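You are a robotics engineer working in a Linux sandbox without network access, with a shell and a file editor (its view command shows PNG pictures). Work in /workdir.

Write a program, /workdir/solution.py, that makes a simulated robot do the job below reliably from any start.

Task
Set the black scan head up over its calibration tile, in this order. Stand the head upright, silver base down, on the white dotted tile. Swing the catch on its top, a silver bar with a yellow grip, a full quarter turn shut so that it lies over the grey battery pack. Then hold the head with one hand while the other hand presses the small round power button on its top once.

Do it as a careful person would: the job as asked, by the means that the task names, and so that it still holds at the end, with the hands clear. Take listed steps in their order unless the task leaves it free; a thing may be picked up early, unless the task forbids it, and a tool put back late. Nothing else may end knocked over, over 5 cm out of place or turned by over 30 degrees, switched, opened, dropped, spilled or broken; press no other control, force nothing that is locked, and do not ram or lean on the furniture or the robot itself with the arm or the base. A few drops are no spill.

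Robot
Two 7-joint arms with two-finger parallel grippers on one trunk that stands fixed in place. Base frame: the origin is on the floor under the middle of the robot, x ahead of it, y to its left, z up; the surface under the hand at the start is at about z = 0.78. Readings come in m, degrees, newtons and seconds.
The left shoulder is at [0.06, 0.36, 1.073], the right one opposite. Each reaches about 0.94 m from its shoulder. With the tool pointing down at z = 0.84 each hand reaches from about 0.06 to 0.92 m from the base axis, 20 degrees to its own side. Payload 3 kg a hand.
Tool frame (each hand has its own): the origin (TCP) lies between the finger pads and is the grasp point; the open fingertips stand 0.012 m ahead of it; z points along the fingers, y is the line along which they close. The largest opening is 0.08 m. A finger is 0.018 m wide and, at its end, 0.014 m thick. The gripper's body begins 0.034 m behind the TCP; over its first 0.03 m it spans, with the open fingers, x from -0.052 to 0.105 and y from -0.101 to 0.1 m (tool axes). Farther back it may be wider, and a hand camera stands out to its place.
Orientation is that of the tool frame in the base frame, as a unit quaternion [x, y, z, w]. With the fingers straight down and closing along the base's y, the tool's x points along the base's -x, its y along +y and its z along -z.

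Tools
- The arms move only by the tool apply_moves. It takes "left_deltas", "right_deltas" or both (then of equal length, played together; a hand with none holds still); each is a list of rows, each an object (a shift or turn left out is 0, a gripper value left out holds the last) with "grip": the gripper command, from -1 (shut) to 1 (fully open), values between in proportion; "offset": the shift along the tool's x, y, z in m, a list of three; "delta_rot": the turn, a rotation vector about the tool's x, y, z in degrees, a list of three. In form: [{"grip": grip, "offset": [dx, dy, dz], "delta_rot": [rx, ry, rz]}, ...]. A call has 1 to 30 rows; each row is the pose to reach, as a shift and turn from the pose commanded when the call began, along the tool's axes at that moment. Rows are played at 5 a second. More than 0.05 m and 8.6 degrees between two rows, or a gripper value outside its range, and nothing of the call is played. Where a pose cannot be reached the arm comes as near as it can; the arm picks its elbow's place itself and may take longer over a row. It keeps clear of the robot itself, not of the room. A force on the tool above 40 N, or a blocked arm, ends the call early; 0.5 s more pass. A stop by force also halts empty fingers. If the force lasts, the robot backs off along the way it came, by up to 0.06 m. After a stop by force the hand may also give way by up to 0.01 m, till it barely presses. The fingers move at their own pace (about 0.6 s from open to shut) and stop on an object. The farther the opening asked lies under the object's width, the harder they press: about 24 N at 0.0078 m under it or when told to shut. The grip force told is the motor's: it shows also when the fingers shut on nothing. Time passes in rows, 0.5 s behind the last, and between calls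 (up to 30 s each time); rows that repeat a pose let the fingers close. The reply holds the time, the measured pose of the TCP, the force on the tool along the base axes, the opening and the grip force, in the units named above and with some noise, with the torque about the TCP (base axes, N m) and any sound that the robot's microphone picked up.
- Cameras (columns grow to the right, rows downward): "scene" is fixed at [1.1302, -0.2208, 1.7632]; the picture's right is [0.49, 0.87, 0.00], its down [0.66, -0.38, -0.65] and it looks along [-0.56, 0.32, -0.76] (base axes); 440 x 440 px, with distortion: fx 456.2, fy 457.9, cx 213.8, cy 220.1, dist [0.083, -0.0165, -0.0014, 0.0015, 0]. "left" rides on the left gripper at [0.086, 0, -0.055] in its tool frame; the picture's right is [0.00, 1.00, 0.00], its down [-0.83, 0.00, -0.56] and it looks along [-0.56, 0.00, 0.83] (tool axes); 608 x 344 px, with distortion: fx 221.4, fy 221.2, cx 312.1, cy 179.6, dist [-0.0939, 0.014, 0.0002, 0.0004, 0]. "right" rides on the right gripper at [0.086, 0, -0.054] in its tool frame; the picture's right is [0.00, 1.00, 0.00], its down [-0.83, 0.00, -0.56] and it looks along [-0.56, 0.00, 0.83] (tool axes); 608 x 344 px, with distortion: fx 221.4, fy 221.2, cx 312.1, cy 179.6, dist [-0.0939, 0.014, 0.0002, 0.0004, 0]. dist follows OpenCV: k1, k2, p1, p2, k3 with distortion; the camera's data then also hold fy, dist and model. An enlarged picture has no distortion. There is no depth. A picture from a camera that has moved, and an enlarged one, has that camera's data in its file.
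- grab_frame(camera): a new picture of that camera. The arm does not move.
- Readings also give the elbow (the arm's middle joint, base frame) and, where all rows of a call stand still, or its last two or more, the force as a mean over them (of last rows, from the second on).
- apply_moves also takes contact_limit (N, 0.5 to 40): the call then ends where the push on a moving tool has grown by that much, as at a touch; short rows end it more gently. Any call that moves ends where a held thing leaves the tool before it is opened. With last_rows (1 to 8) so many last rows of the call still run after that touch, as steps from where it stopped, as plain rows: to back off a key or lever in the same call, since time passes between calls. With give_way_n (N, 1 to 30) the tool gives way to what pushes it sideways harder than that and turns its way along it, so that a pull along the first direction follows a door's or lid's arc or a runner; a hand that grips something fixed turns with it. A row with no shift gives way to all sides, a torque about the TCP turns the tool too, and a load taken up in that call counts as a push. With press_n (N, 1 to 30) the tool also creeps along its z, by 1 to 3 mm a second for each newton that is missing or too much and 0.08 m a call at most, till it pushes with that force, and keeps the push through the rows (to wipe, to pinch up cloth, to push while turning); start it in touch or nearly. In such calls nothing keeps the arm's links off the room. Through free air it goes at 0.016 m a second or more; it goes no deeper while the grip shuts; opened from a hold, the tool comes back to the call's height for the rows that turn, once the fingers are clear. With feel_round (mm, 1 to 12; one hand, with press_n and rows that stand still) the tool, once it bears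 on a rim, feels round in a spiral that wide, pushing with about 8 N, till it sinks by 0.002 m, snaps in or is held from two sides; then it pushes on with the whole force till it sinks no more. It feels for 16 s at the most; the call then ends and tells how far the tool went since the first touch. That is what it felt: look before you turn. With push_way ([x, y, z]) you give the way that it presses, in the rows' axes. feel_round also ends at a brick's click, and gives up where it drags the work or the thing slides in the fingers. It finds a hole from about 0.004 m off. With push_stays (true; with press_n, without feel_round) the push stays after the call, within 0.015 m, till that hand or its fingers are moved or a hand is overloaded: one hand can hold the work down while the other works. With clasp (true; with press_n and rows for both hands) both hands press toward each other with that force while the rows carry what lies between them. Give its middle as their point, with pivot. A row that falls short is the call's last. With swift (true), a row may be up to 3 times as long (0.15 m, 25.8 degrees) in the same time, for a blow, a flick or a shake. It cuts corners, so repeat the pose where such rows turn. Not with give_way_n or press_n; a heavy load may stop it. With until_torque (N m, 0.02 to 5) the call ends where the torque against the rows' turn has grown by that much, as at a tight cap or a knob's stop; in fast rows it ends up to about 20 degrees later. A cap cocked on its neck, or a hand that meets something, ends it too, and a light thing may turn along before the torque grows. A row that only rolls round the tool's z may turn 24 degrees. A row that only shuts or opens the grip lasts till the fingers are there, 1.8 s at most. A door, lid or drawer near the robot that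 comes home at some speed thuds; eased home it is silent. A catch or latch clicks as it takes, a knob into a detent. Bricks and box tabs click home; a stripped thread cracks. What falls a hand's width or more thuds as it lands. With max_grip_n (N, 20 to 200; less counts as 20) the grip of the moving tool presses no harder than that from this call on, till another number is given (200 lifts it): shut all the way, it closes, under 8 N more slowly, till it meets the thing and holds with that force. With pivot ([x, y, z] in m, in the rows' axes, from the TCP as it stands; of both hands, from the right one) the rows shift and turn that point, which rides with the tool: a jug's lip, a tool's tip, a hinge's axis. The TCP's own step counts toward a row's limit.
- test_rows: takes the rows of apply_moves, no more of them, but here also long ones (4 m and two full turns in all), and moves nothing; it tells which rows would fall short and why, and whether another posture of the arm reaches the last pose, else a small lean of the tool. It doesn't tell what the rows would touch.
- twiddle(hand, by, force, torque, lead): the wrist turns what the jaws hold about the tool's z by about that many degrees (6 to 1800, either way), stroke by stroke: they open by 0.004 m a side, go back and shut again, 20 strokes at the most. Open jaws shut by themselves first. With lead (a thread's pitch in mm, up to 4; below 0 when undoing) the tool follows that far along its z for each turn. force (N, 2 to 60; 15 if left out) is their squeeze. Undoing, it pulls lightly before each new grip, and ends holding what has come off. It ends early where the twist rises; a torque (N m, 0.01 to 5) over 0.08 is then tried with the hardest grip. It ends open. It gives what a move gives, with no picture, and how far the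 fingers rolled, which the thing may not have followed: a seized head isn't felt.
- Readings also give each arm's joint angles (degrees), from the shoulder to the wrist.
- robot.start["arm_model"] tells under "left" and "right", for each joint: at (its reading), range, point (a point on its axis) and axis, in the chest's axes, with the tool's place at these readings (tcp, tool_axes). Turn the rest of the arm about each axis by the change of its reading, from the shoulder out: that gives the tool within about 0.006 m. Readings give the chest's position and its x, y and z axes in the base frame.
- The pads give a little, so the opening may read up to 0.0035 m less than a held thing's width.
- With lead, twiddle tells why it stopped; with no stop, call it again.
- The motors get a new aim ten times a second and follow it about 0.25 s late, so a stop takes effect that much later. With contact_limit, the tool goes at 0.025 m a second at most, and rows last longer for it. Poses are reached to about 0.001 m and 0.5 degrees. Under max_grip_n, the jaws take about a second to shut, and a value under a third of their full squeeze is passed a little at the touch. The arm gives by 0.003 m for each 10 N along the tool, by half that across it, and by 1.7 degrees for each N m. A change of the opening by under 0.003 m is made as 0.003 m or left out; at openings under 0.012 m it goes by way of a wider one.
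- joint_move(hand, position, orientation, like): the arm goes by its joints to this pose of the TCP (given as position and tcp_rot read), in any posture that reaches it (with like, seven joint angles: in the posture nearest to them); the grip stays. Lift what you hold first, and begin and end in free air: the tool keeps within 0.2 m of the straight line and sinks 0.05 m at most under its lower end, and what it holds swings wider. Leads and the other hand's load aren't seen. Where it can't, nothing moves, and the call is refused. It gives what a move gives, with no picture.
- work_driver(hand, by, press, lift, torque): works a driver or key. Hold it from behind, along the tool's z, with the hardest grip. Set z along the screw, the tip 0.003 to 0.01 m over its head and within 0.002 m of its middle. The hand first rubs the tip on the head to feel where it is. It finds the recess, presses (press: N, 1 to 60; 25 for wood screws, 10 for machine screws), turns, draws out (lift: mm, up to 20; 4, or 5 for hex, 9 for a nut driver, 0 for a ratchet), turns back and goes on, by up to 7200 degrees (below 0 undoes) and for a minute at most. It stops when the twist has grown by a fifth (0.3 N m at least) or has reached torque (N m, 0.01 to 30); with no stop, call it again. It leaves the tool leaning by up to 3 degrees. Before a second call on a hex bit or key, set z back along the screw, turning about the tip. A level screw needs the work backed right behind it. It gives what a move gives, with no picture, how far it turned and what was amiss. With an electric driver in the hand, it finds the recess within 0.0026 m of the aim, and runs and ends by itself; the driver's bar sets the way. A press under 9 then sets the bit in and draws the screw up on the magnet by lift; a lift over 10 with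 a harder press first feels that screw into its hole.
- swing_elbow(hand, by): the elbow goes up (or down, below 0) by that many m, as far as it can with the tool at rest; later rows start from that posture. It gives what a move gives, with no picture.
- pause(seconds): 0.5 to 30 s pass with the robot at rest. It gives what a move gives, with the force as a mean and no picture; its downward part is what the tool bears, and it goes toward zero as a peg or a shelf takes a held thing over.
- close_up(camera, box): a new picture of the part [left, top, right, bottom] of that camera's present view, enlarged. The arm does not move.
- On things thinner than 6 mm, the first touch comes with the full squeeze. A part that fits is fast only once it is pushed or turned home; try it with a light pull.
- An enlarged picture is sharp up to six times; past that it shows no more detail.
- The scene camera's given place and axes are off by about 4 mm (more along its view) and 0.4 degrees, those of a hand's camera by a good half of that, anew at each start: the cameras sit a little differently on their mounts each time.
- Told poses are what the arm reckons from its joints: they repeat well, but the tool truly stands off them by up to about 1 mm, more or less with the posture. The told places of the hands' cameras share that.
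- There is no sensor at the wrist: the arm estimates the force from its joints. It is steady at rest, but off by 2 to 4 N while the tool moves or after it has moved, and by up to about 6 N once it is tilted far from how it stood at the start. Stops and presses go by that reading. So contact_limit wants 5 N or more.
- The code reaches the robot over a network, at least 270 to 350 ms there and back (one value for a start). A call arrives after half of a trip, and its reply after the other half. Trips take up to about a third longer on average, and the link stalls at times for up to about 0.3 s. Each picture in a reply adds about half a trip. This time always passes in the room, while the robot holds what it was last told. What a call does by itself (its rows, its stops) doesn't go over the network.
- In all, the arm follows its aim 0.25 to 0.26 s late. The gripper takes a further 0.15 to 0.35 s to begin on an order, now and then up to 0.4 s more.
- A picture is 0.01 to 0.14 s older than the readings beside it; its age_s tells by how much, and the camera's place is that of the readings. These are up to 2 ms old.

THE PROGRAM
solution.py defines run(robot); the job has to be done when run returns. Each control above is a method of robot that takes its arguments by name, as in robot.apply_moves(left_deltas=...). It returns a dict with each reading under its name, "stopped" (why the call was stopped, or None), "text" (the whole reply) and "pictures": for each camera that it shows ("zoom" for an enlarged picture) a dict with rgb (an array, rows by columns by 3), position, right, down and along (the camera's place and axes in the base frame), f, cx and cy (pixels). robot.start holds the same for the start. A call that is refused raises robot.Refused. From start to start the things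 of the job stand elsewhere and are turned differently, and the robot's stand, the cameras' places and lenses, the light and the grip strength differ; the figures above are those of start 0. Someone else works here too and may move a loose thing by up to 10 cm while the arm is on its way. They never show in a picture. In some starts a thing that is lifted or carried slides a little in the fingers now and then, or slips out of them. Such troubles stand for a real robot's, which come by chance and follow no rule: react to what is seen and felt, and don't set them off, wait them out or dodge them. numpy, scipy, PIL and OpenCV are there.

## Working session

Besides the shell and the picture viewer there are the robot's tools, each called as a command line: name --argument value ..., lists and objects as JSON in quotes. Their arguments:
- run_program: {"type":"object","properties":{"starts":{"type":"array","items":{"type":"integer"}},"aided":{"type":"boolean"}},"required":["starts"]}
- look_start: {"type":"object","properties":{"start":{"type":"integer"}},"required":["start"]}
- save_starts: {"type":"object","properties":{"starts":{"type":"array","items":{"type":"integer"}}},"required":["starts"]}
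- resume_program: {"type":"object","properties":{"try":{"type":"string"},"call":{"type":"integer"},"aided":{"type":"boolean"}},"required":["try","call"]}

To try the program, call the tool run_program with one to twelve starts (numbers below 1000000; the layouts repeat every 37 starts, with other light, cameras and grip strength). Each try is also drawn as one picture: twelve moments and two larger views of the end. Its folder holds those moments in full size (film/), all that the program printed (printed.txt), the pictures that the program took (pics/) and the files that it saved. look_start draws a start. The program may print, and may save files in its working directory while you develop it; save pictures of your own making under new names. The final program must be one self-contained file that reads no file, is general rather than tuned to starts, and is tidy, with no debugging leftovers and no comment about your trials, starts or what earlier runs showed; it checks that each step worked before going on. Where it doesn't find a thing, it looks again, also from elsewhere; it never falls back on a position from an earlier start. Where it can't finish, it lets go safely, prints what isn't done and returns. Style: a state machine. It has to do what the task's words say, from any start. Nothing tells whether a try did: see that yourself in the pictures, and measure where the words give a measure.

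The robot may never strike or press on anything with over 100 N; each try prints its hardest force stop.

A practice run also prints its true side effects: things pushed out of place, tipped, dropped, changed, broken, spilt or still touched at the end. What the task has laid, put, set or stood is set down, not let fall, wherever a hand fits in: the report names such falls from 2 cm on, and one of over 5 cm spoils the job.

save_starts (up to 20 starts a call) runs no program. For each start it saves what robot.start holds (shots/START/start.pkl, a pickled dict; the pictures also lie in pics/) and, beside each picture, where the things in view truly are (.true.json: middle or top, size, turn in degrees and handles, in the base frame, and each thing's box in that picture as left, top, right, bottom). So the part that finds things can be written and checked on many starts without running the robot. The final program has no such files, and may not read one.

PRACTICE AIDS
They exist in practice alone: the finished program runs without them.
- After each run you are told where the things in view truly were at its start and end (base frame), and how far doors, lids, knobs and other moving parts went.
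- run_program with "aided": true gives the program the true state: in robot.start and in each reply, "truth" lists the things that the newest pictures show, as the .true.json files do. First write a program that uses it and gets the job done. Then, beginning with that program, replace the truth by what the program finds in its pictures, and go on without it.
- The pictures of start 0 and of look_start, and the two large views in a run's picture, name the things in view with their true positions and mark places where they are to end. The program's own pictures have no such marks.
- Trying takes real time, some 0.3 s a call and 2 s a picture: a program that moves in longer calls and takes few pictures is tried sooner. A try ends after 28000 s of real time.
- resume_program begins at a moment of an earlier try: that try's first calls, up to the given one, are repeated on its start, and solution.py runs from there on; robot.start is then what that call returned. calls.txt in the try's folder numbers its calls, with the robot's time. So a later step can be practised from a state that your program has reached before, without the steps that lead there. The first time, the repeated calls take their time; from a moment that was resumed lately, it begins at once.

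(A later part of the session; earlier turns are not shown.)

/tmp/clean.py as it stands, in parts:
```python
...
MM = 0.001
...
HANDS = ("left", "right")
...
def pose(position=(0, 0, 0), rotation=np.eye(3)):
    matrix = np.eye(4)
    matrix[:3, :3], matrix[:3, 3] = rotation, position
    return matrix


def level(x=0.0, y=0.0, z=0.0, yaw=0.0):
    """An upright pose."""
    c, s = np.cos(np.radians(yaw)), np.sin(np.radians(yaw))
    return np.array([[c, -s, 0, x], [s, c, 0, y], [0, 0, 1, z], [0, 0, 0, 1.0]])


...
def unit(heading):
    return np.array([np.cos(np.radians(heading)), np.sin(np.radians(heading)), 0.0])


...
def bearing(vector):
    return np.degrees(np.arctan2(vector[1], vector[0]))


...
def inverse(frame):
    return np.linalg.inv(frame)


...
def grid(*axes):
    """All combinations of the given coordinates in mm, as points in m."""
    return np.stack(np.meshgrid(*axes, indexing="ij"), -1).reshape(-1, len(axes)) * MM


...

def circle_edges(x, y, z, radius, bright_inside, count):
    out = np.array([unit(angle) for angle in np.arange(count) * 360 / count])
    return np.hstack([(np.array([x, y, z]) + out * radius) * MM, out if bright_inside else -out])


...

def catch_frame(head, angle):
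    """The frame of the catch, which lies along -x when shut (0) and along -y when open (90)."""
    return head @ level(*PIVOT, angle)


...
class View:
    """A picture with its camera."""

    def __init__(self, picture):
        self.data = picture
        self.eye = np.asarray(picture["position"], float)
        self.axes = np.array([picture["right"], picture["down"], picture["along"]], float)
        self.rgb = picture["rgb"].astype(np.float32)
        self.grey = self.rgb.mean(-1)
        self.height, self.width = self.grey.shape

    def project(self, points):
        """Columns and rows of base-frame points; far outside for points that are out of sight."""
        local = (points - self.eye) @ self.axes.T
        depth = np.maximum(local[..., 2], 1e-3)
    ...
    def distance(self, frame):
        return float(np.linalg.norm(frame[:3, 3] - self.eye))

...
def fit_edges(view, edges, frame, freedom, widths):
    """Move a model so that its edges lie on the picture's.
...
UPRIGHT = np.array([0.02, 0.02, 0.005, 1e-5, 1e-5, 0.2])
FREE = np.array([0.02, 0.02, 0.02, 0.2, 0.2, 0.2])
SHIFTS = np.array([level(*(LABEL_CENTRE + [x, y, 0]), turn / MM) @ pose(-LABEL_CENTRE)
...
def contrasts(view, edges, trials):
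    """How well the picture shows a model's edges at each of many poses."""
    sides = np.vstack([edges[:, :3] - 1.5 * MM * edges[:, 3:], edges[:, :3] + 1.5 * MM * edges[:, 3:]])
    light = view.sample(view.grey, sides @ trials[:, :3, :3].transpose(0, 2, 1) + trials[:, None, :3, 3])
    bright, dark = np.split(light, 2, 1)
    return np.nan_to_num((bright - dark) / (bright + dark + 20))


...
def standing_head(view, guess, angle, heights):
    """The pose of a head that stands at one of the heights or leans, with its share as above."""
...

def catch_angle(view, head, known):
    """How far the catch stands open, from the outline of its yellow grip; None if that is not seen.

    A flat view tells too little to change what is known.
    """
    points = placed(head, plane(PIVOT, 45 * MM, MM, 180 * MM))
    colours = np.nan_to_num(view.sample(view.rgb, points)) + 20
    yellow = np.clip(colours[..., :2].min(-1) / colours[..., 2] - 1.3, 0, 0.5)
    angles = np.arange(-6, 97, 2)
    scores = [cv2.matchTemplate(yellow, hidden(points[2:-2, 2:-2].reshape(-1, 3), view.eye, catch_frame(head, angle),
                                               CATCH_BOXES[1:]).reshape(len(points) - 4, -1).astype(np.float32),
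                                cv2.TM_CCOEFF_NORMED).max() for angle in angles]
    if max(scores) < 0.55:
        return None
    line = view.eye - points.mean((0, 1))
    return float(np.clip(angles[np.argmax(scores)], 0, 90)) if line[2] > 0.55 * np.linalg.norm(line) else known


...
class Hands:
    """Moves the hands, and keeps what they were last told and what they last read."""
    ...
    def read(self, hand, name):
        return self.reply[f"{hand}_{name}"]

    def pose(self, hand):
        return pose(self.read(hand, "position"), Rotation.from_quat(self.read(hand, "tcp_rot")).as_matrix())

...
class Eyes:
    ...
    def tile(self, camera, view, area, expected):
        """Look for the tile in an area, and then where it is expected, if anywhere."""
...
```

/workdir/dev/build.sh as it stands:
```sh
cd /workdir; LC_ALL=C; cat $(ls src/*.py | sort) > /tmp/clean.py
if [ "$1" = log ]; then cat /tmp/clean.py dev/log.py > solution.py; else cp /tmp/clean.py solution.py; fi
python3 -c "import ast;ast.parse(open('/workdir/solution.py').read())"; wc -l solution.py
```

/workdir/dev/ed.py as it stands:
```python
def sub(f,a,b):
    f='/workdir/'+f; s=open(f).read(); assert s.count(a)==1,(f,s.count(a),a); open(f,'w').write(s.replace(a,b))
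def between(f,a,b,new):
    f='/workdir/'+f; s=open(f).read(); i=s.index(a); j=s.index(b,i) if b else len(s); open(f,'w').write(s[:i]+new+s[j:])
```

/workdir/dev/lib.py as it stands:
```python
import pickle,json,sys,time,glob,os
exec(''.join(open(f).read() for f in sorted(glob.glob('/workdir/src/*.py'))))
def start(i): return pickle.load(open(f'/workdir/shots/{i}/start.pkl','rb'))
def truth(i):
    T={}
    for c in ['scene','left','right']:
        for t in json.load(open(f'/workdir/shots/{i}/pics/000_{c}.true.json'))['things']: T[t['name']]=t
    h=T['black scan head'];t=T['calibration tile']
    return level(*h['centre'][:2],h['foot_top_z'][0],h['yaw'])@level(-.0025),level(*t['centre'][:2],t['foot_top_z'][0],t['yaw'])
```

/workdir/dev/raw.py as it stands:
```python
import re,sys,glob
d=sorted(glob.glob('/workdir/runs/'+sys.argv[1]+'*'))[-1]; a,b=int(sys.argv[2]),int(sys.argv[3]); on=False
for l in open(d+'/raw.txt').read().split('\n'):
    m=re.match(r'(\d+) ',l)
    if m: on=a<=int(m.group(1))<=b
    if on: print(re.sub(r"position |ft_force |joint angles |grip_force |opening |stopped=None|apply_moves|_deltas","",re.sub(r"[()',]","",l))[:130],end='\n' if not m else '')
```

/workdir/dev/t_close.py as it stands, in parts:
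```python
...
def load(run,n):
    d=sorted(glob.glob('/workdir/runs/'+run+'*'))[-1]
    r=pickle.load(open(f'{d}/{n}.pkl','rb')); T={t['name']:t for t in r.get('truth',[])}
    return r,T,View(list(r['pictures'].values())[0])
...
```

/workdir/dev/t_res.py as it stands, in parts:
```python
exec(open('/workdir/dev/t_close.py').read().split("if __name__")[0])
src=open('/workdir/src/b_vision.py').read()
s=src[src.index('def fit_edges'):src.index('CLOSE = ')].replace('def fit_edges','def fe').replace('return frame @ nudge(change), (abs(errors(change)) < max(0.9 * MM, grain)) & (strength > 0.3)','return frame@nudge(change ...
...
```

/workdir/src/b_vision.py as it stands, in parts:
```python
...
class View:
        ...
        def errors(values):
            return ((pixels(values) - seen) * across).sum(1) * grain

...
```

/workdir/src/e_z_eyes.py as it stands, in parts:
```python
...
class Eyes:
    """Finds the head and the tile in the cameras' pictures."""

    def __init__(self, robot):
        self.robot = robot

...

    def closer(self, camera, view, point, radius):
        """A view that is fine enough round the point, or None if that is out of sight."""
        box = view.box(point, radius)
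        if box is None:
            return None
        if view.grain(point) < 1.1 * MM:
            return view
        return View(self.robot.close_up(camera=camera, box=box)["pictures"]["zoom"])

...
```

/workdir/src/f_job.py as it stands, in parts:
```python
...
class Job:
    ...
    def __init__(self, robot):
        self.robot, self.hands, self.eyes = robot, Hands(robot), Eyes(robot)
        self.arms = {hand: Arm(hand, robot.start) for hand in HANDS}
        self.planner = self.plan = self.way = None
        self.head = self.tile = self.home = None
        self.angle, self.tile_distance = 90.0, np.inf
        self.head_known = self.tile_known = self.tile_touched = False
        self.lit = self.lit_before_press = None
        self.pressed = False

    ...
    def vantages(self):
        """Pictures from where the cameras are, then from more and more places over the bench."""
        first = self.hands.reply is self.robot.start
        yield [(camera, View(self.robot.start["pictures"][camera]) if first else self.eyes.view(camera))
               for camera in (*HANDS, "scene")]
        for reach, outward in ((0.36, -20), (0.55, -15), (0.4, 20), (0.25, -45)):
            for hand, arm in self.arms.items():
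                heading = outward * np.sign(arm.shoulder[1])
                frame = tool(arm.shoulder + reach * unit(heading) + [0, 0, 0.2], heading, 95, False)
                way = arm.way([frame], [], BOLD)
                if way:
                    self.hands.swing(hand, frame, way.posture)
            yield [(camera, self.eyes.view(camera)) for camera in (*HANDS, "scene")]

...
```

View /workdir/dev/v.png

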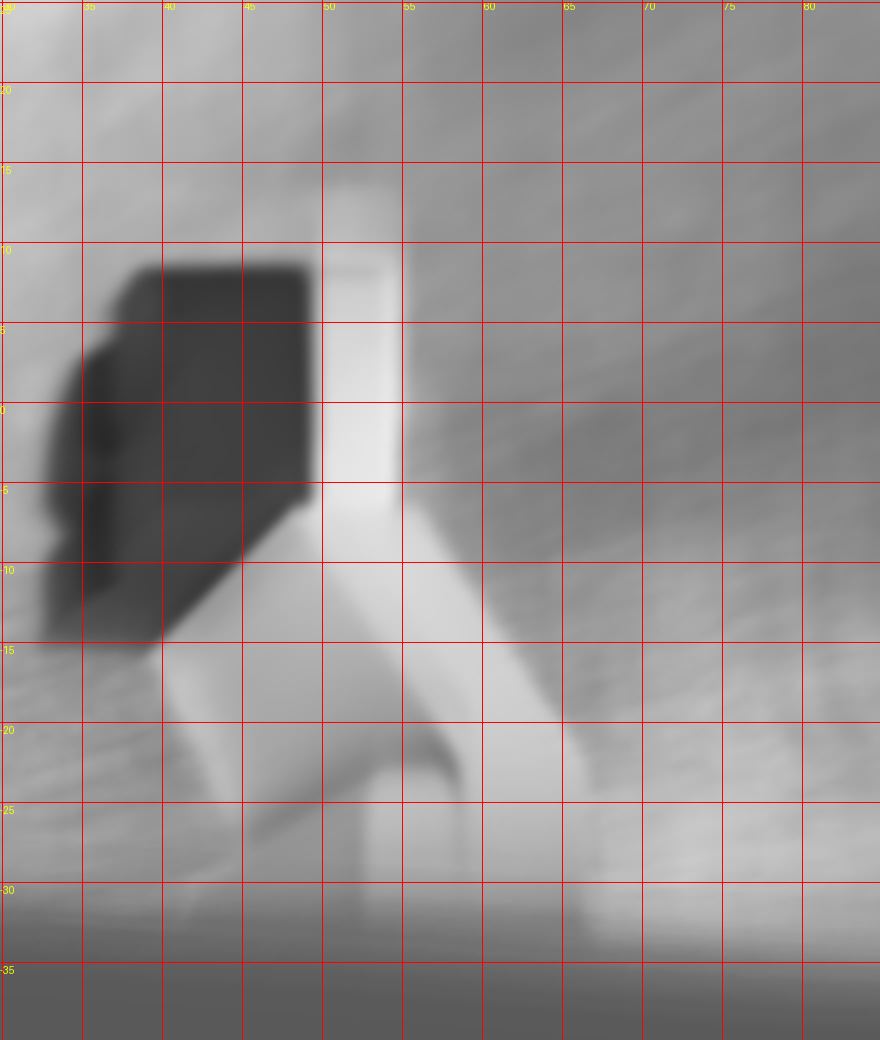

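```bash
cd /workdir; cat > /tmp/e.py <<'E'
exec(open('/workdir/dev/ed.py').read())
sub('src/b_vision.py','''def circle_edges(''','''def line_edges(start, end, count):
    """Points on a level line (mm) that has its dark side on the left."""
    points = np.linspace([*start, 0], [*end, 0], count)
    return np.hstack([points * MM, np.tile(unit(bearing(points[-1] - points[0]) + 90), (count, 1))])


def circle_edges(''')
sub('src/b_vision.py','''

def catch_frame(''','''
PAD_PLANE = pose((9 * MM, 0, 0), np.roll(np.eye(3), 1, 0))
PAD_OUTLINE = np.vstack([line_edges((40.5, -14.3), (47, -7.5), 10), line_edges((49.4, -4.5), (49.4, 7), 12),
                         line_edges((47, 8.6), (41, 8.6), 5)])
PAD_EDGES = np.vstack([PAD_OUTLINE, PAD_OUTLINE * [-1, 1, 1, -1, 1, 1]])


def catch_frame(''')
sub('src/b_vision.py','''    """A picture with its camera."""

    def __init__(self, picture):
        self.data = picture
        self.eye = np.asarray(picture["position"], float)
''','''    """A picture with its camera, which truly stands `shift` away from its told place."""

    def __init__(self, picture, shift=0.0):
        self.data, self.shift = picture, shift
        self.eye = np.asarray(picture["position"], float) + shift
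''')
sub('src/b_vision.py','''def catch_angle(''','''def mount_error(view, hand):
    """How far a hand's camera sits off its told place, in the tool's axes, from the open fingers' dark pads."""
    trials = hand @ PAD_PLANE @ np.array([pose(shift) for shift in grid(*[np.arange(-8, 8.1, 1)] * 3)])
    best = trials[contrasts(view, PAD_EDGES, trials).mean(1).argmax()]
    pads, misses = fit_edges(view, PAD_EDGES, best, SHIFTED, (2 * MM, 1.5 * MM))
    return (PAD_PLANE - inverse(hand) @ pads)[:3, 3] if np.mean(misses < 0.5 * MM) > 0.7 else np.zeros(3)


def catch_angle(''')
sub('src/b_vision.py','''FREE = np''','''SHIFTED = np.array([0.01, 0.01, 0.01, 1e-5, 1e-5, 1e-5])
FREE = np''')
E
python3 /tmp/e.py; sh dev/build.sh log; cat > dev/t_fing.py <<'E'
exec(open('/tmp/clean.py').read())
import pickle,glob
E=[]
for i in range(0,40):
    s=pickle.load(open(f'shots/{i}/start.pkl','rb'))
    for h in HANDS:
        v=View(s['pictures'][h]); T=pose(s[h+'_position'],Rotation.from_quat(s[h+'_tcp_rot']).as_matrix())
        E.append(mount_error(v,T)*1e3)
E=np.array(E); print((E==0).all(1).sum(),E.mean(0),E.std(0),abs(E).max(0))
A=[];B=[]
for d in sorted(glob.glob('runs/02[01]_start*')):
    for h in HANDS:
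        ms=[];first=None
        for f in sorted(glob.glob(d+'/p*.pkl')):
            r=pickle.load(open(f,'rb'))
            if h not in r['pictures'] or h+'_position' not in r or r[h+'_opening']<.0795: continue
            T=pose(r[h+'_position'],Rotation.from_quat(r[h+'_tcp_rot']).as_matrix())
            m=mount_error(View(r['pictures'][h]),T); ms.append(m*1e3)
            first=m if first is None else first
            t={t['name']:t for t in r.get('truth',[])}
            if 'black scan head' not in t or 'pack catch lever' not in t: continue
            H=t['black scan head']; ang=t['pack catch lever']['now']; H=level(*H['centre'][:2],H['foot_top_z'][0],H['yaw'])@level(-.0025)
            if View(r['pictures'][h]).distance(H)>.36: continue
            es=[]
            for sh in (0,T[:3,:3]@first):
                g,share=standing_head(View(r['pictures'][h],sh),H,ang,(H[2,3],)); es.append((inverse(H)@g)[:2,3]*1e3)
            if share>.85: A.append(es[0]);B.append(es[1])
        if ms: print(d[5:],h,len(ms),np.mean(ms,0).round(1),np.std(ms,0).round(2), len(A) and (A[-1].round(1),B[-1].round(1)))
A=np.array(A);B=np.array(B);print(len(A),A.mean(0),A.std(0),abs(A).max(0),'->',B.mean(0),B.std(0),abs(B).max(0))
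E
python3 dev/t_fing.py
```

```text
1617 solution.py
0 [-0.18634972  0.08293032  0.00299529] [1.94931018 1.34081709 2.4355506 ] [5.02967593 3.35627396 7.28261258]/workdir/dev/t_fing.py:29: RuntimeWarning: Mean of empty slice.
  A=np.array(A);B=np.array(B);print(len(A),A.mean(0),A.std(0),abs(A).max(0),'->',B.mean(0),B.std(0),abs(B).max(0))
numpy/_core/_methods.py:144: RuntimeWarning: invalid value encountered in scalar divide
  ret = ret.dtype.type(ret / rcount)
numpy/_core/_methods.py:222: RuntimeWarning: Degrees of freedom <= 0 for slice
  ret = _var(a, axis=axis, dtype=dtype, out=out, ddof=ddof,
numpy/_core/_methods.py:180: RuntimeWarning: invalid value encountered in divide
  arrmean = um.true_divide(arrmean, div, out=arrmean,
numpy/_core/_methods.py:214: RuntimeWarning: invalid value encountered in scalar divide
  ret = ret.dtype.type(ret / rcount)
Traceback (most recent call last):
  File "/workdir/dev/t_fing.py", line 29, in <module>
    A=np.array(A);B=np.array(B);print(len(A),A.mean(0),A.std(0),abs(A).max(0),'->',B.mean(0),B.std(0),abs(B).max(0))
                                                                ~~~~~~~~~~^^^
ValueError: zero-size array to reduction operation maximum which has no identity
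```

```bash
cd /workdir; python3 -c "
import pickle
r=pickle.load(open('runs/021_start44/p066.pkl','rb')); print(r.keys(), r['pictures']['left'].keys())"; cat dev/t_close.py
```

```text
dict_keys(['stopped', 'text', 'taken', 'truth', 'pictures']) dict_keys(['position', 'right', 'down', 'along', 'f', 'cx', 'cy', 'fy', 'dist', 'model', 'age_s', 'rgb'])
exec(open('/workdir/dev/lib.py').read())
def load(run,n):
    d=sorted(glob.glob('/workdir/runs/'+run+'*'))[-1]
    r=pickle.load(open(f'{d}/{n}.pkl','rb')); T={t['name']:t for t in r.get('truth',[])}
    return r,T,View(list(r['pictures'].values())[0])
def TH(T):
    h=T['black scan head']; return level(*h['centre'][:2],h['foot_top_z'][0],h['yaw'])@level(-.0025)
def err(A,B):
    D=inverse(B)@A; return '%.1f,%.1f,%.1f yaw %.1f tilt %.1f'%(*(D[:3,3]*1e3),yaw_of(D),tilt_of(A))
if __name__=='__main__':
    r,T,v=load(sys.argv[1],sys.argv[2]); H=TH(T)
    print(v.grain(placed(H,[0,0,.15])), v.box(placed(H,[0,0,.15]),.11))
    g,s=standing_head(v,H,90,(BENCH_Z,BENCH_Z+TILE_HEIGHT)); print(err(g,H),s,catch_angle(v,g,90))
    print([(round(s,2),err(g,H)) for s,g in guess_heads(v,H[:3,3],.15,BENCH_Z+.008)[:3]])
```

```bash
cd /workdir; cat > dev/t_fing.py <<'E'
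exec(open('/tmp/clean.py').read())
import pickle,glob,re,ast
C={h:[] for h in HANDS}
def cam(p): return pose(p['position'],np.array([p['right'],p['down'],p['along']]).T)
for i in range(0,40):
    s=pickle.load(open(f'shots/{i}/start.pkl','rb'))
    for h in HANDS:
        T=pose(s[h+'_position'],Rotation.from_quat(s[h+'_tcp_rot']).as_matrix()); C[h].append(inverse(T)@cam(s['pictures'][h]))
for h in HANDS: print(np.mean(C[h],0).round(4),np.std(C[h],0).round(4)); C[h]=np.mean(C[h],0)
A=[];B=[]
for d in sorted(glob.glob('runs/02[01]_start*')):
    for h in HANDS:
        ms=[];first=None
        for f in sorted(glob.glob(d+'/p*.pkl')):
            r=pickle.load(open(f,'rb'))
            if h not in r['pictures']: continue
            T=cam(r['pictures'][h])@inverse(C[h])
            m=mount_error(View(r['pictures'][h]),T)
            if not m.any(): continue
            ms.append(m*1e3)
            first=m if first is None else first
            t={t['name']:t for t in r.get('truth',[])}
            if 'black scan head' not in t or 'pack catch lever' not in t: continue
            H=t['black scan head']; ang=t['pack catch lever']['now']
            if H['tilt']>0 or H['foot_top_z'][0]>.798: continue
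            H=level(*H['centre'][:2],H['foot_top_z'][0],H['yaw'])@level(-.0025)
            if View(r['pictures'][h]).distance(H)>.37: continue
            es=[]
            for sh in (0,T[:3,:3]@first):
                g,share=standing_head(View(r['pictures'][h],sh),H,ang,(H[2,3],)); es.append((inverse(H)@g)[:2,3]*1e3)
            if share>.85: A.append(es[0]);B.append(es[1])
        if ms: print(d[5:],h,len(ms),np.mean(ms,0).round(1),np.std(ms,0).round(2), len(A) and (A[-1].round(1),B[-1].round(1)))
A=np.array(A);B=np.array(B);print(len(A),A.mean(0),A.std(0),abs(A).max(0),'->',B.mean(0),B.std(0),abs(B).max(0))
E
python3 dev/t_fing.py
```

```text
[[ 0.000e+00 -8.270e-01 -5.622e-01  8.560e-02]
 [ 1.000e+00  1.000e-04 -1.000e-04 -1.000e-04]
 [ 2.000e-04 -5.622e-01  8.270e-01 -5.540e-02]
 [ 0.000e+00  0.000e+00  0.000e+00  1.000e+00]] [[0.0012 0.0006 0.0009 0.0005]
 [0.     0.0011 0.001  0.0004]
 [0.0008 0.0009 0.0006 0.0002]
 [0.     0.     0.     0.    ]]
[[ 1.000e-04 -8.269e-01 -5.624e-01  8.570e-02]
 [ 1.000e+00  1.000e-04 -1.000e-04  0.000e+00]
 [ 2.000e-04 -5.624e-01  8.269e-01 -5.500e-02]
 [ 0.000e+00  0.000e+00  0.000e+00  1.000e+00]] [[0.0012 0.0007 0.001  0.0003]
 [0.     0.001  0.0011 0.0004]
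 [0.0009 0.001  0.0007 0.0002]
 [0.     0.     0.     0.    ]]
020_start40 left 13 [-0.3 -0.1 -0.8] [2.39 0.03 1.43] (array([-2.5,  0.4]), array([-0.5,  0.4]))
020_start40 right 4 [ 1.1 -1.1 -1.7] [0.04 0.01 0.03] (array([ 1.4, -1.3]), array([ 1.2, -0.2]))
020_start41 left 4 [-0.1  0.4  0.4] [0.05 0.   0.03] (array([0.7, 0.9]), array([0.8, 0.5]))
020_start41 right 11 [1.  0.9 1.3] [2.34 0.03 1.39] (array([ 2. , -1.5]), array([ 1.6, -0.6]))
020_start42 left 13 [ 0.3  0.3 -2.3] [2.46 0.02 1.49] (array([-2. , -0.1]), array([0.2, 0.1]))
020_start42 right 5 [ 1.2  0.6 -0.2] [0.01 0.   0.03] (array([0.2, 2.2]), array([1.1, 1.6]))
020_start45 left 19 [-1.5 -0.5  1.4] [0.02 0.01 0.03] (array([ 1.9, -0.1]), array([1.6, 0.4]))
020_start45 right 9 [-0.9 -0.4 -1.1] [0.01 0.01 0.01] (array([ 1.9, -0.1]), array([1.6, 0.4]))
021_start40 left 13 [-0.3 -0.1 -0.8] [2.42 0.03 1.43] (array([-2.1,  0.6]), array([-0.1,  0.6]))
021_start40 right 4 [ 1.1 -1.1 -1.7] [0.01 0.   0.02] (array([ 1.2, -0.6]), array([1. , 0.5]))
021_start43 left 11 [-0.4  1.6  2.7] [2.31 0.03 1.3 ] (array([1.8, 1.6]), array([2.7, 0. ]))
021_start43 right 2 [ 2.7 -2.1 -0.7] [0.01 0.   0.04] (array([1.8, 1.6]), array([2.7, 0. ]))
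021_start44 left 11 [-2.7 -1.7  1.4] [1.77 0.07 1.04] (array([ 3. , -2.3]), array([ 1.5, -0.5]))
021_start44 right 13 [ 5.  -1.1 -5.1] [2.59 0.04 1.59] (array([2. , 1.8]), array([1.3, 0.7]))
021_start45 left 7 [ 1.3 -0.5 -0.2] [2.42 0.02 1.42] (array([ 0.1, -0.3]), array([ 0.8, -0.8]))
021_start45 right 4 [-1.  -0.4 -1.1] [0.01 0.01 0.02] (array([ 3. , -0.2]), array([1.6, 0.2]))
021_start50 left 10 [-0.3 -1.9  0. ] [2.27 0.07 1.36] (array([ 2.6, -1.4]), array([1.5, 0.5]))
021_start50 right 5 [ 2.4  1.  -0.8] [2.42 0.04 1.42] (array([ 1.2, -1. ]), array([ 0.6, -0. ]))
021_start53 left 2 [ 4.9  0.5 -2.4] [0.05 0.01 0.03] (array([ 1.2, -1. ]), array([ 0.6, -0. ]))
021_start53 right 11 [-0.2  0.4  0.1] [2.31 0.02 1.34] (array([ 2.4, -0.9]), array([ 1.6, -1.3]))
021_start57 left 11 [2.5 1.3 0.6] [2.44 0.04 1.37] (array([ 2.5, -0.8]), array([1.1, 0.5]))
021_start57 right 5 [ 0.1 -0.8 -1. ] [0.03 0.01 0.02] (array([1.1, 0.1]), array([0.5, 0.9]))
021_start59 left 7 [-0.2  1.4 -2.1] [0.1  0.02 0.06] (array([3.2, 1.2]), array([ 1.7, -0.2]))
021_start59 right 7 [ 2.  -1.8  0.9] [2.42 0.04 1.36] (array([2. , 1.5]), array([ 1.7, -0.2]))
105 [0.82970985 0.11599017] [1.67615167 1.17486522] [4.95342308 2.86748186] -> [1.14408061 0.05415434] [0.68001539 0.6023757 ] [2.92732205 1.61999996]
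```

```bash
cd /workdir; cat > /tmp/e.py <<'E'
exec(open('/workdir/dev/ed.py').read())
sub('src/b_vision.py','''its told place, in the tool's axes, from the open fingers' dark pads."""''','''its told place, in its own axes, from the open fingers' dark pads."""''')
sub('src/b_vision.py','''    return (PAD_PLANE - inverse(hand) @ pads)[:3, 3] if np.mean(misses < 0.5 * MM) > 0.7 else np.zeros(3)''','''    return view.axes @ (hand @ PAD_PLANE - pads)[:3, 3] if np.mean(misses < 0.5 * MM) > 0.7 else np.zeros(3)''')
between('src/e_z_eyes.py','    def __init__(self, robot):','    def closer','''    def __init__(self, robot, hands):
        self.robot = robot
        self.errors = {hand: mount_error(View(robot.start["pictures"][hand]), hands.pose(hand)) for hand in HANDS}

    def view(self, camera, reply=None):
        """A new picture, or the one in a reply."""
        picture = (reply or self.robot.grab_frame(camera=camera))["pictures"][camera]
        return View(picture, self.errors.get(camera, np.zeros(3)) @ View(picture).axes)

''')
sub('src/e_z_eyes.py','''["pictures"]["zoom"])''','''["pictures"]["zoom"], view.shift)''')
sub('src/f_job.py','''        self.robot, self.hands, self.eyes = robot, Hands(robot), Eyes(robot)
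''','''        self.robot, self.hands = robot, Hands(robot)
        self.eyes = Eyes(robot, self.hands)
''')
sub('src/f_job.py','''        first = self.hands.reply is self.robot.start
        yield [(camera, View(self.robot.start["pictures"][camera]) if first else self.eyes.view(camera))
               for camera in (*HANDS, "scene")]
''','''        unmoved = self.robot.start if self.hands.reply is self.robot.start else None
        yield [(camera, self.eyes.view(camera, unmoved)) for camera in (*HANDS, "scene")]
''')
E
python3 /tmp/e.py; sh dev/build.sh log; cut -c1-200 runs/021_start53/log.txt; python3 dev/hist.py 021_start53 | uniq -f2; python3 dev/raw.py 021_start53 44 60 | cut -c1-250
```

```text
1620 solution.py
0 survey  t=0 real 0
1   tile left ('d0.79', '5,3,-0 0.0')
2   tile right ('d0.93', '-2,8,0 0.0')
3   head left ('d0.63', '3,-5,0 0.7', 'tilt 0', 80.0, True) (0, 90.0)
3 drag_tile ('left', 1.0) t=0 real 8
9   tile left ('d0.33', '-1,-1,-0 0.1')
18   tile left ('d0.32', '-2,-0,-0 0.2')
19 carry_head ('right', 1.0) t=39 real 40
24   head right ('d0.32', '-0,-0,0 0.4', 'tilt 0', 90.0, True) (0, 90.0)
26   head right ('d0.26', '-0,-1,0 0.5', 'tilt 0', 90.0, True) (0, 90.0)
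31   held True [  9.1   0.5 124.9] tilt 0.5 ('1,-0,5 0.2', 0) 32.0
33   tile right None
35   tile left ('d0.86', '5,2,-0 0.1')
36   held True [  9.    0.8 124.9] tilt 0.4 ('1,-0,5 0.2', 1) 31.7
38   held True [  9.1   1.  125.2] tilt 0.2 ('0,-1,5 -0.4', 0) 31.9
44   head right ('d0.33', '-0,-1,0 -0.3', 'tilt 0', 90.0, True) (0, 90.0)
45 shut_catch  t=79 real 107
50   head left ('d0.36', '0,-5,0 0.0', 'tilt 0', 88.0, True) (0, 90.0)
57   head left ('d0.36', '-5,0,0 -0.4', 'tilt 0', 4.0, True) (0, 6.7)
57   TROUBLE the head stands elsewhere than it was thought to
57 recover  t=104 real 138
59 press_button  t=109 real 141
64   head right ('d0.34', '2,-0,0 -0.6', 'tilt 0', 8.0, True) (0, 6.7)
66   head right ('d0.27', '1,0,0 -0.7', 'tilt 0', 8.0, None) (0, 6.7)
80   head right ('d0.34', '2,-1,0 0.1', 'tilt 0', 2.0, False) (0, 0.1)
81 push_tile  t=152 real 184
89 survey  t=184 real 211
94   tile left None
96   tile right None
98   tile scene None
99   head left ('d0.49', '-1,-10,0 0.6', 'tilt 0', 2.0, False) (0, 0.1)
99 recover  t=184 real 224
99 END head-tile -7,1,16 173.0 tile-home 2,-1,0 -19.1 real 224
p001.pkl ['zoom'] ([0.461, -0.078, 0.868], 65.0, 0) ([0.881, 0.273, 0.788], -37.0)
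p017.pkl ['left'] ([0.461, -0.078, 0.868], 65.0, 0) ([0.64, 0.111, 0.788], -56.0)
p031.pkl ['right'] ([0.461, -0.078, 0.896], 65.0, 0) ([0.64, 0.111, 0.788], -56.0)
p033.pkl ['right'] ([0.51, -0.025, 0.891], 82.0, 0) ([0.64, 0.111, 0.788], -56.0)
p034.pkl ['left'] ([0.51, -0.025, 0.891], 82.0, 1) ([0.64, 0.111, 0.788], -56.0)
p038.pkl ['right'] ([0.637, 0.113, 0.891], 127.0, 0) ([0.64, 0.111, 0.788], -56.0)
p044.pkl ['right'] ([0.637, 0.113, 0.884], 127.0, 0) ([0.64, 0.111, 0.788], -56.0)
p057.pkl ['left'] ([0.637, 0.121, 0.884], 118.0, 0) ([0.64, 0.111, 0.788], -56.0)
p080.pkl ['right'] ([0.636, 0.12, 0.884], 117.0, 0) ([0.64, 0.111, 0.788], -56.0)
p090.pkl ['left'] ([0.877, 0.28, 0.884], 117.0, 0) ([0.881, 0.271, 0.788], -56.0)
45  {right: 5}     [[0.5259 0.0956 1.1592] [1.3 2.4 0.5] 0.0801 0.0 [46.6 21.5 8.2 78.4 -31.4 89.8 -69.5]]
46 joint_move {hand: right}     [[0.4195 -0.3602 1.2928] [1.4 1.5 1.2] 0.0801 0.1 [-0.7 -36.4 -3.6 121.8 8.6 90.1 -68.7]]
47 joint_move {hand: left}     [[0.6322 0.1218 1.1603] [-1.2 1.4 -0.5] 0.0801 0.1 [-0.3 11.7 25.5 91.5 -4.9 78.1 62.4]]
49  {left: 2}     [[0.6416 0.1179 1.0907] [-1.1 0.6 0.0] 0.0319 0.1 [0.4 14.6 24.7 98.1 -6.5 68.5 63.9]]
51  {left: 3}     [[0.6448 0.1207 1.0206] [-1.1 0.4 0.3] 0.0319 0.1 [1.0 18.2 23.6 103.6 -8.9 59.7 63.3]]
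52  {left: 1 contact_limit: 8}     [[0.6451 0.1206 0.9908] [-1.1 1.0 0.0] 0.0319 0.0 [1.4 20.2 23.0 105.5 -9.9 56.0 63.9]]
53  {left: 2}     [[0.6451 0.1208 0.9905] [-1.5 1.6 0.1] 0.0079 32.3 [1.4 20.2 23.0 105.5 -9.9 56.0 64.0]]
54  {left: 24}     [[0.6431 0.1118 0.9908] [-5.1 1.4 1.0] 0.0079 31.8 [-10.4 23.3 37.3 104.7 -16.6 57.4 -21.9]]
55  {left: 2}     [[0.6424 0.1119 0.9907] [-1.1 1.0 0.4] 0.0319 0.1 [-10.5 23.2 37.4 105.0 -16.5 57.1 -22.1]]
56  {left: 6}     [[0.6432 0.1125 1.0907] [-1.2 0.3 -0.5] 0.0319 0.0 [-11.1 17.4 38.7 97.0 -11.6 69.4 -24.9]]
58 joint_move {hand: right}     [[0.3605 -0.4694 1.3726] [0.8 2.2 -0.2] 0.0801 0.1 [-10.6 -34.1 -5.3 105.6 -3.3 108.3 4.0]]
59  {left: 2}     [[0.6306 0.117 1.1594] [-0.7 0.7 -0.2] 0.0801 0.1 [-11.5 13.3 39.1 91.6 -8.8 78.1 -26.6]]
60 joint_move {hand: left}     [[0.42 0.36 1.2931] [-2.2 0.1 0.3] 0.0801 0.1 [1.9 -33.2 -1.2 118.0 -0.7 95.0 -48.0]]
```

```bash
cd /workdir; for d in runs/02[01]_start*; do echo $d $(grep -B2 "heard" $d/raw.txt | grep -E "^[0-9]|heard" | cut -c1-70 | tr '\n' ' '); grep -A2 shut_catch $d/log.txt | tail -1 | cut -c1-120; done; python3 dev/raw.py 021_start53 61 80 | cut -c1-200; python3 - <<'E'
import pickle
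r=pickle.load(open('/workdir/runs/021_start53/p057.pkl','rb'))
for t in r['truth']:
    if 'catch' in t['name'] or 'button' in t['name']: print(t)
E
```

```text
runs/020_start40 74 apply_moves {'left_deltas': 24} stopped=None heard: click 93 apply_moves {'left_deltas': 16, 'contact_limit': 10} stopped=stoppe heard: click
77   head left ('d0.37', '-2,1,0 0.5', 'tilt 0', 0.0, True) (0, -0.0)
runs/020_start41 66 apply_moves {'left_deltas': 24} stopped=None heard: click 84 apply_moves {'right_deltas': 16, 'contact_limit': 10} stopped=stopp heard: click
69   head left ('d0.34', '2,-1,0 -0.2', 'tilt 0', 0.0, True) (0, -0.0)
runs/020_start42 74 apply_moves {'left_deltas': 24} stopped=None heard: click 93 apply_moves {'left_deltas': 16, 'contact_limit': 10} stopped=stoppe heard: click
77   head left ('d0.34', '4,-0,0 0.7', 'tilt 0', 2.0, True) (0, -0.0)
runs/020_start45
runs/021_start40 73 apply_moves {'left_deltas': 24} stopped=None heard: click 92 apply_moves {'left_deltas': 16, 'contact_limit': 10} stopped=stoppe heard: click
76   head left ('d0.37', '-3,0,0 0.8', 'tilt 0', 0.0, True) (0, 0.1)
runs/021_start43 54 apply_moves {'left_deltas': 24} stopped=None heard: click 72 apply_moves {'right_deltas': 16, 'contact_limit': 10} stopped=stopp heard: click
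57   head left ('d0.34', '0,-1,0 -0.4', 'tilt 0', 0.0, True) (0, 0.0)
runs/021_start44 56 apply_moves {'left_deltas': 24} stopped=None heard: click 118 apply_moves {'right_deltas': 16, 'contact_limit': 10} stopped=stop heard: click
59   head left ('d0.36', '-2,2,0 -0.2', 'tilt 0', 0.0, True) (0, 0.6)
runs/021_start45 41 apply_moves {'left_deltas': 24} stopped=None heard: click 60 apply_moves {'left_deltas': 16, 'contact_limit': 10} stopped=stoppe heard: click
44   head left ('d0.34', '3,-0,0 -0.1', 'tilt 0', 0.0, True) (0, -0.0)
runs/021_start50 57 apply_moves {'left_deltas': 24} stopped=None heard: click 75 apply_moves {'right_deltas': 16, 'contact_limit': 10} stopped=None heard: click
60   head left ('d0.36', '-1,2,0 0.7', 'tilt 0', 0.0, True) (0, 0.0)
runs/021_start53 74 apply_moves {'left_deltas': 16, 'contact_limit': 10} stopped=stoppe heard: click 75 apply_moves {'left_deltas': 11} stopped=None heard: click
57   head left ('d0.36', '-5,0,0 -0.4', 'tilt 0', 4.0, True) (0, 6.7)
runs/021_start57 68 apply_moves {'right_deltas': 24} stopped=None heard: click 86 apply_moves {'left_deltas': 16, 'contact_limit': 10} stopped=stoppe heard: click
71   head right ('d0.37', '1,2,0 0.9', 'tilt 0', 0.0, True) (0, -0.0)
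runs/021_start59 53 apply_moves {'left_deltas': 24} stopped=None heard: click 71 apply_moves {'right_deltas': 16, 'contact_limit': 10} stopped=stopp heard: click
56   head left ('d0.36', '1,-2,0 -0.3', 'tilt 0', 0.0, True) (0, 0.0)
61 joint_move {hand: right}     [[0.6055 -0.0344 1.16] [-1.5 -2.6 -0.6] 0.0801 0.1 [16.5 16.0 2.0 90.3 43.8 84.7 72.0]]
63  {right: 5}     [[0.6905 0.0174 1.021] [-1.6 -0.6 -0.3] 0.0801 0.1 [18.0 41.3 3.5 70.9 43.4 78.7 70.2]]
65  {right: 4}     [[0.689 0.0212 0.9374] [-1.8 -0.6 -1.2] 0.0801 0.0 [8.9 54.6 12.1 69.1 59.1 83.3 58.0]]
67  {right: 1}     [[0.6864 0.0242 0.9353] [-1.4 -2.5 -0.9] 0.0801 0.0 [9.1 54.5 12.2 69.7 59.2 82.8 57.7]]
68  {right: 2 contact_limit: 8}     [[0.6667 0.0622 0.9198] [-0.8 -3.1 -0.9] 0.0801 0.1 [11.8 54.6 13.4 72.0 60.4 78.5 56.9]]
69  {right: 2}     [[0.6671 0.0618 0.9199] [-0.7 -2.5 -1.5] 0.0739 31.8 [11.7 54.7 13.4 71.9 60.3 78.6 56.9]]
70 joint_move {hand: left}     [[0.6018 0.1977 1.1603] [-0.1 0.7 0.3] 0.0801 0.1 [-61.2 -1.6 63.3 113.3 51.7 75.9 -108.0]]
72  {left: 4}     [[0.5993 0.2043 1.0145] [-0.7 1.6 -0.5] 0.0 24.7 [-55.4 15.7 62.5 124.0 43.1 54.4 -114.5]]
73  {left: 4}     [[0.5971 0.1604 0.9688] [-0.2 1.9 0.0] 0.0 24.1 [-47.2 23.1 60.3 125.4 41.4 43.8 -113.6]]
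74  {left: 16 contact_limit: 10} stopped=stopped in row 15 left hand: the force on the tool changed by as much as was asked; the c    [[0.5978 0.1604 0.9533] [-0.9 1.7 0.8] 0.0 24.2 [-45.8 25.3 59.0 1
    heard: click
75  {left: 11}     [[0.5999 0.1537 1.1603] [-0.3 1.4 0.0] 0.0 24.3 [-57.5 -1.3 64.8 113.6 52.7 71.6 -105.0]]
    heard: click
76  {left: 2}     [[0.5998 0.1536 1.16] [-0.2 1.3 -0.1] 0.0801 0.0 [-57.5 -1.3 64.8 113.6 52.7 71.6 -105.1]]
77 joint_move {hand: left}     [[0.4199 0.3602 1.293] [-1.0 0.2 0.1] 0.0801 0.0 [1.7 -33.1 -1.2 117.9 -0.5 95.1 -47.7]]
78  {right: 2}     [[0.6671 0.0618 0.9199] [-0.6 -2.2 -1.5] 0.0801 0.0 [11.7 54.7 13.4 71.8 60.3 78.6 56.9]]
79  {right: 8}     [[0.6885 0.0218 1.0207] [-1.1 -0.6 -0.4] 0.0801 0.1 [17.5 40.8 4.9 71.9 43.2 77.5 70.9]]
{'name': 'pack catch lever', 'centre': [0.643, 0.112, 0.98], 'handles': [[0.638, 0.119, 0.985]], 'moves': 'turns', 'axis': [0.0, 0.0, 1.0], 'pivot': [0.636, 0.122, 0.975], 'now': 6.7, 'shut_open': [0.0, 90.0]}
{'name': 'scan head power button', 'centre': [0.597, 0.155, 0.939], 'handles': [[0.597, 0.155, 0.94]], 'moves': 'slides', 'axis': [0.0, 0.0, -1.0], 'now': -0.0, 'shut_open': [0.0, 0.002]}
```

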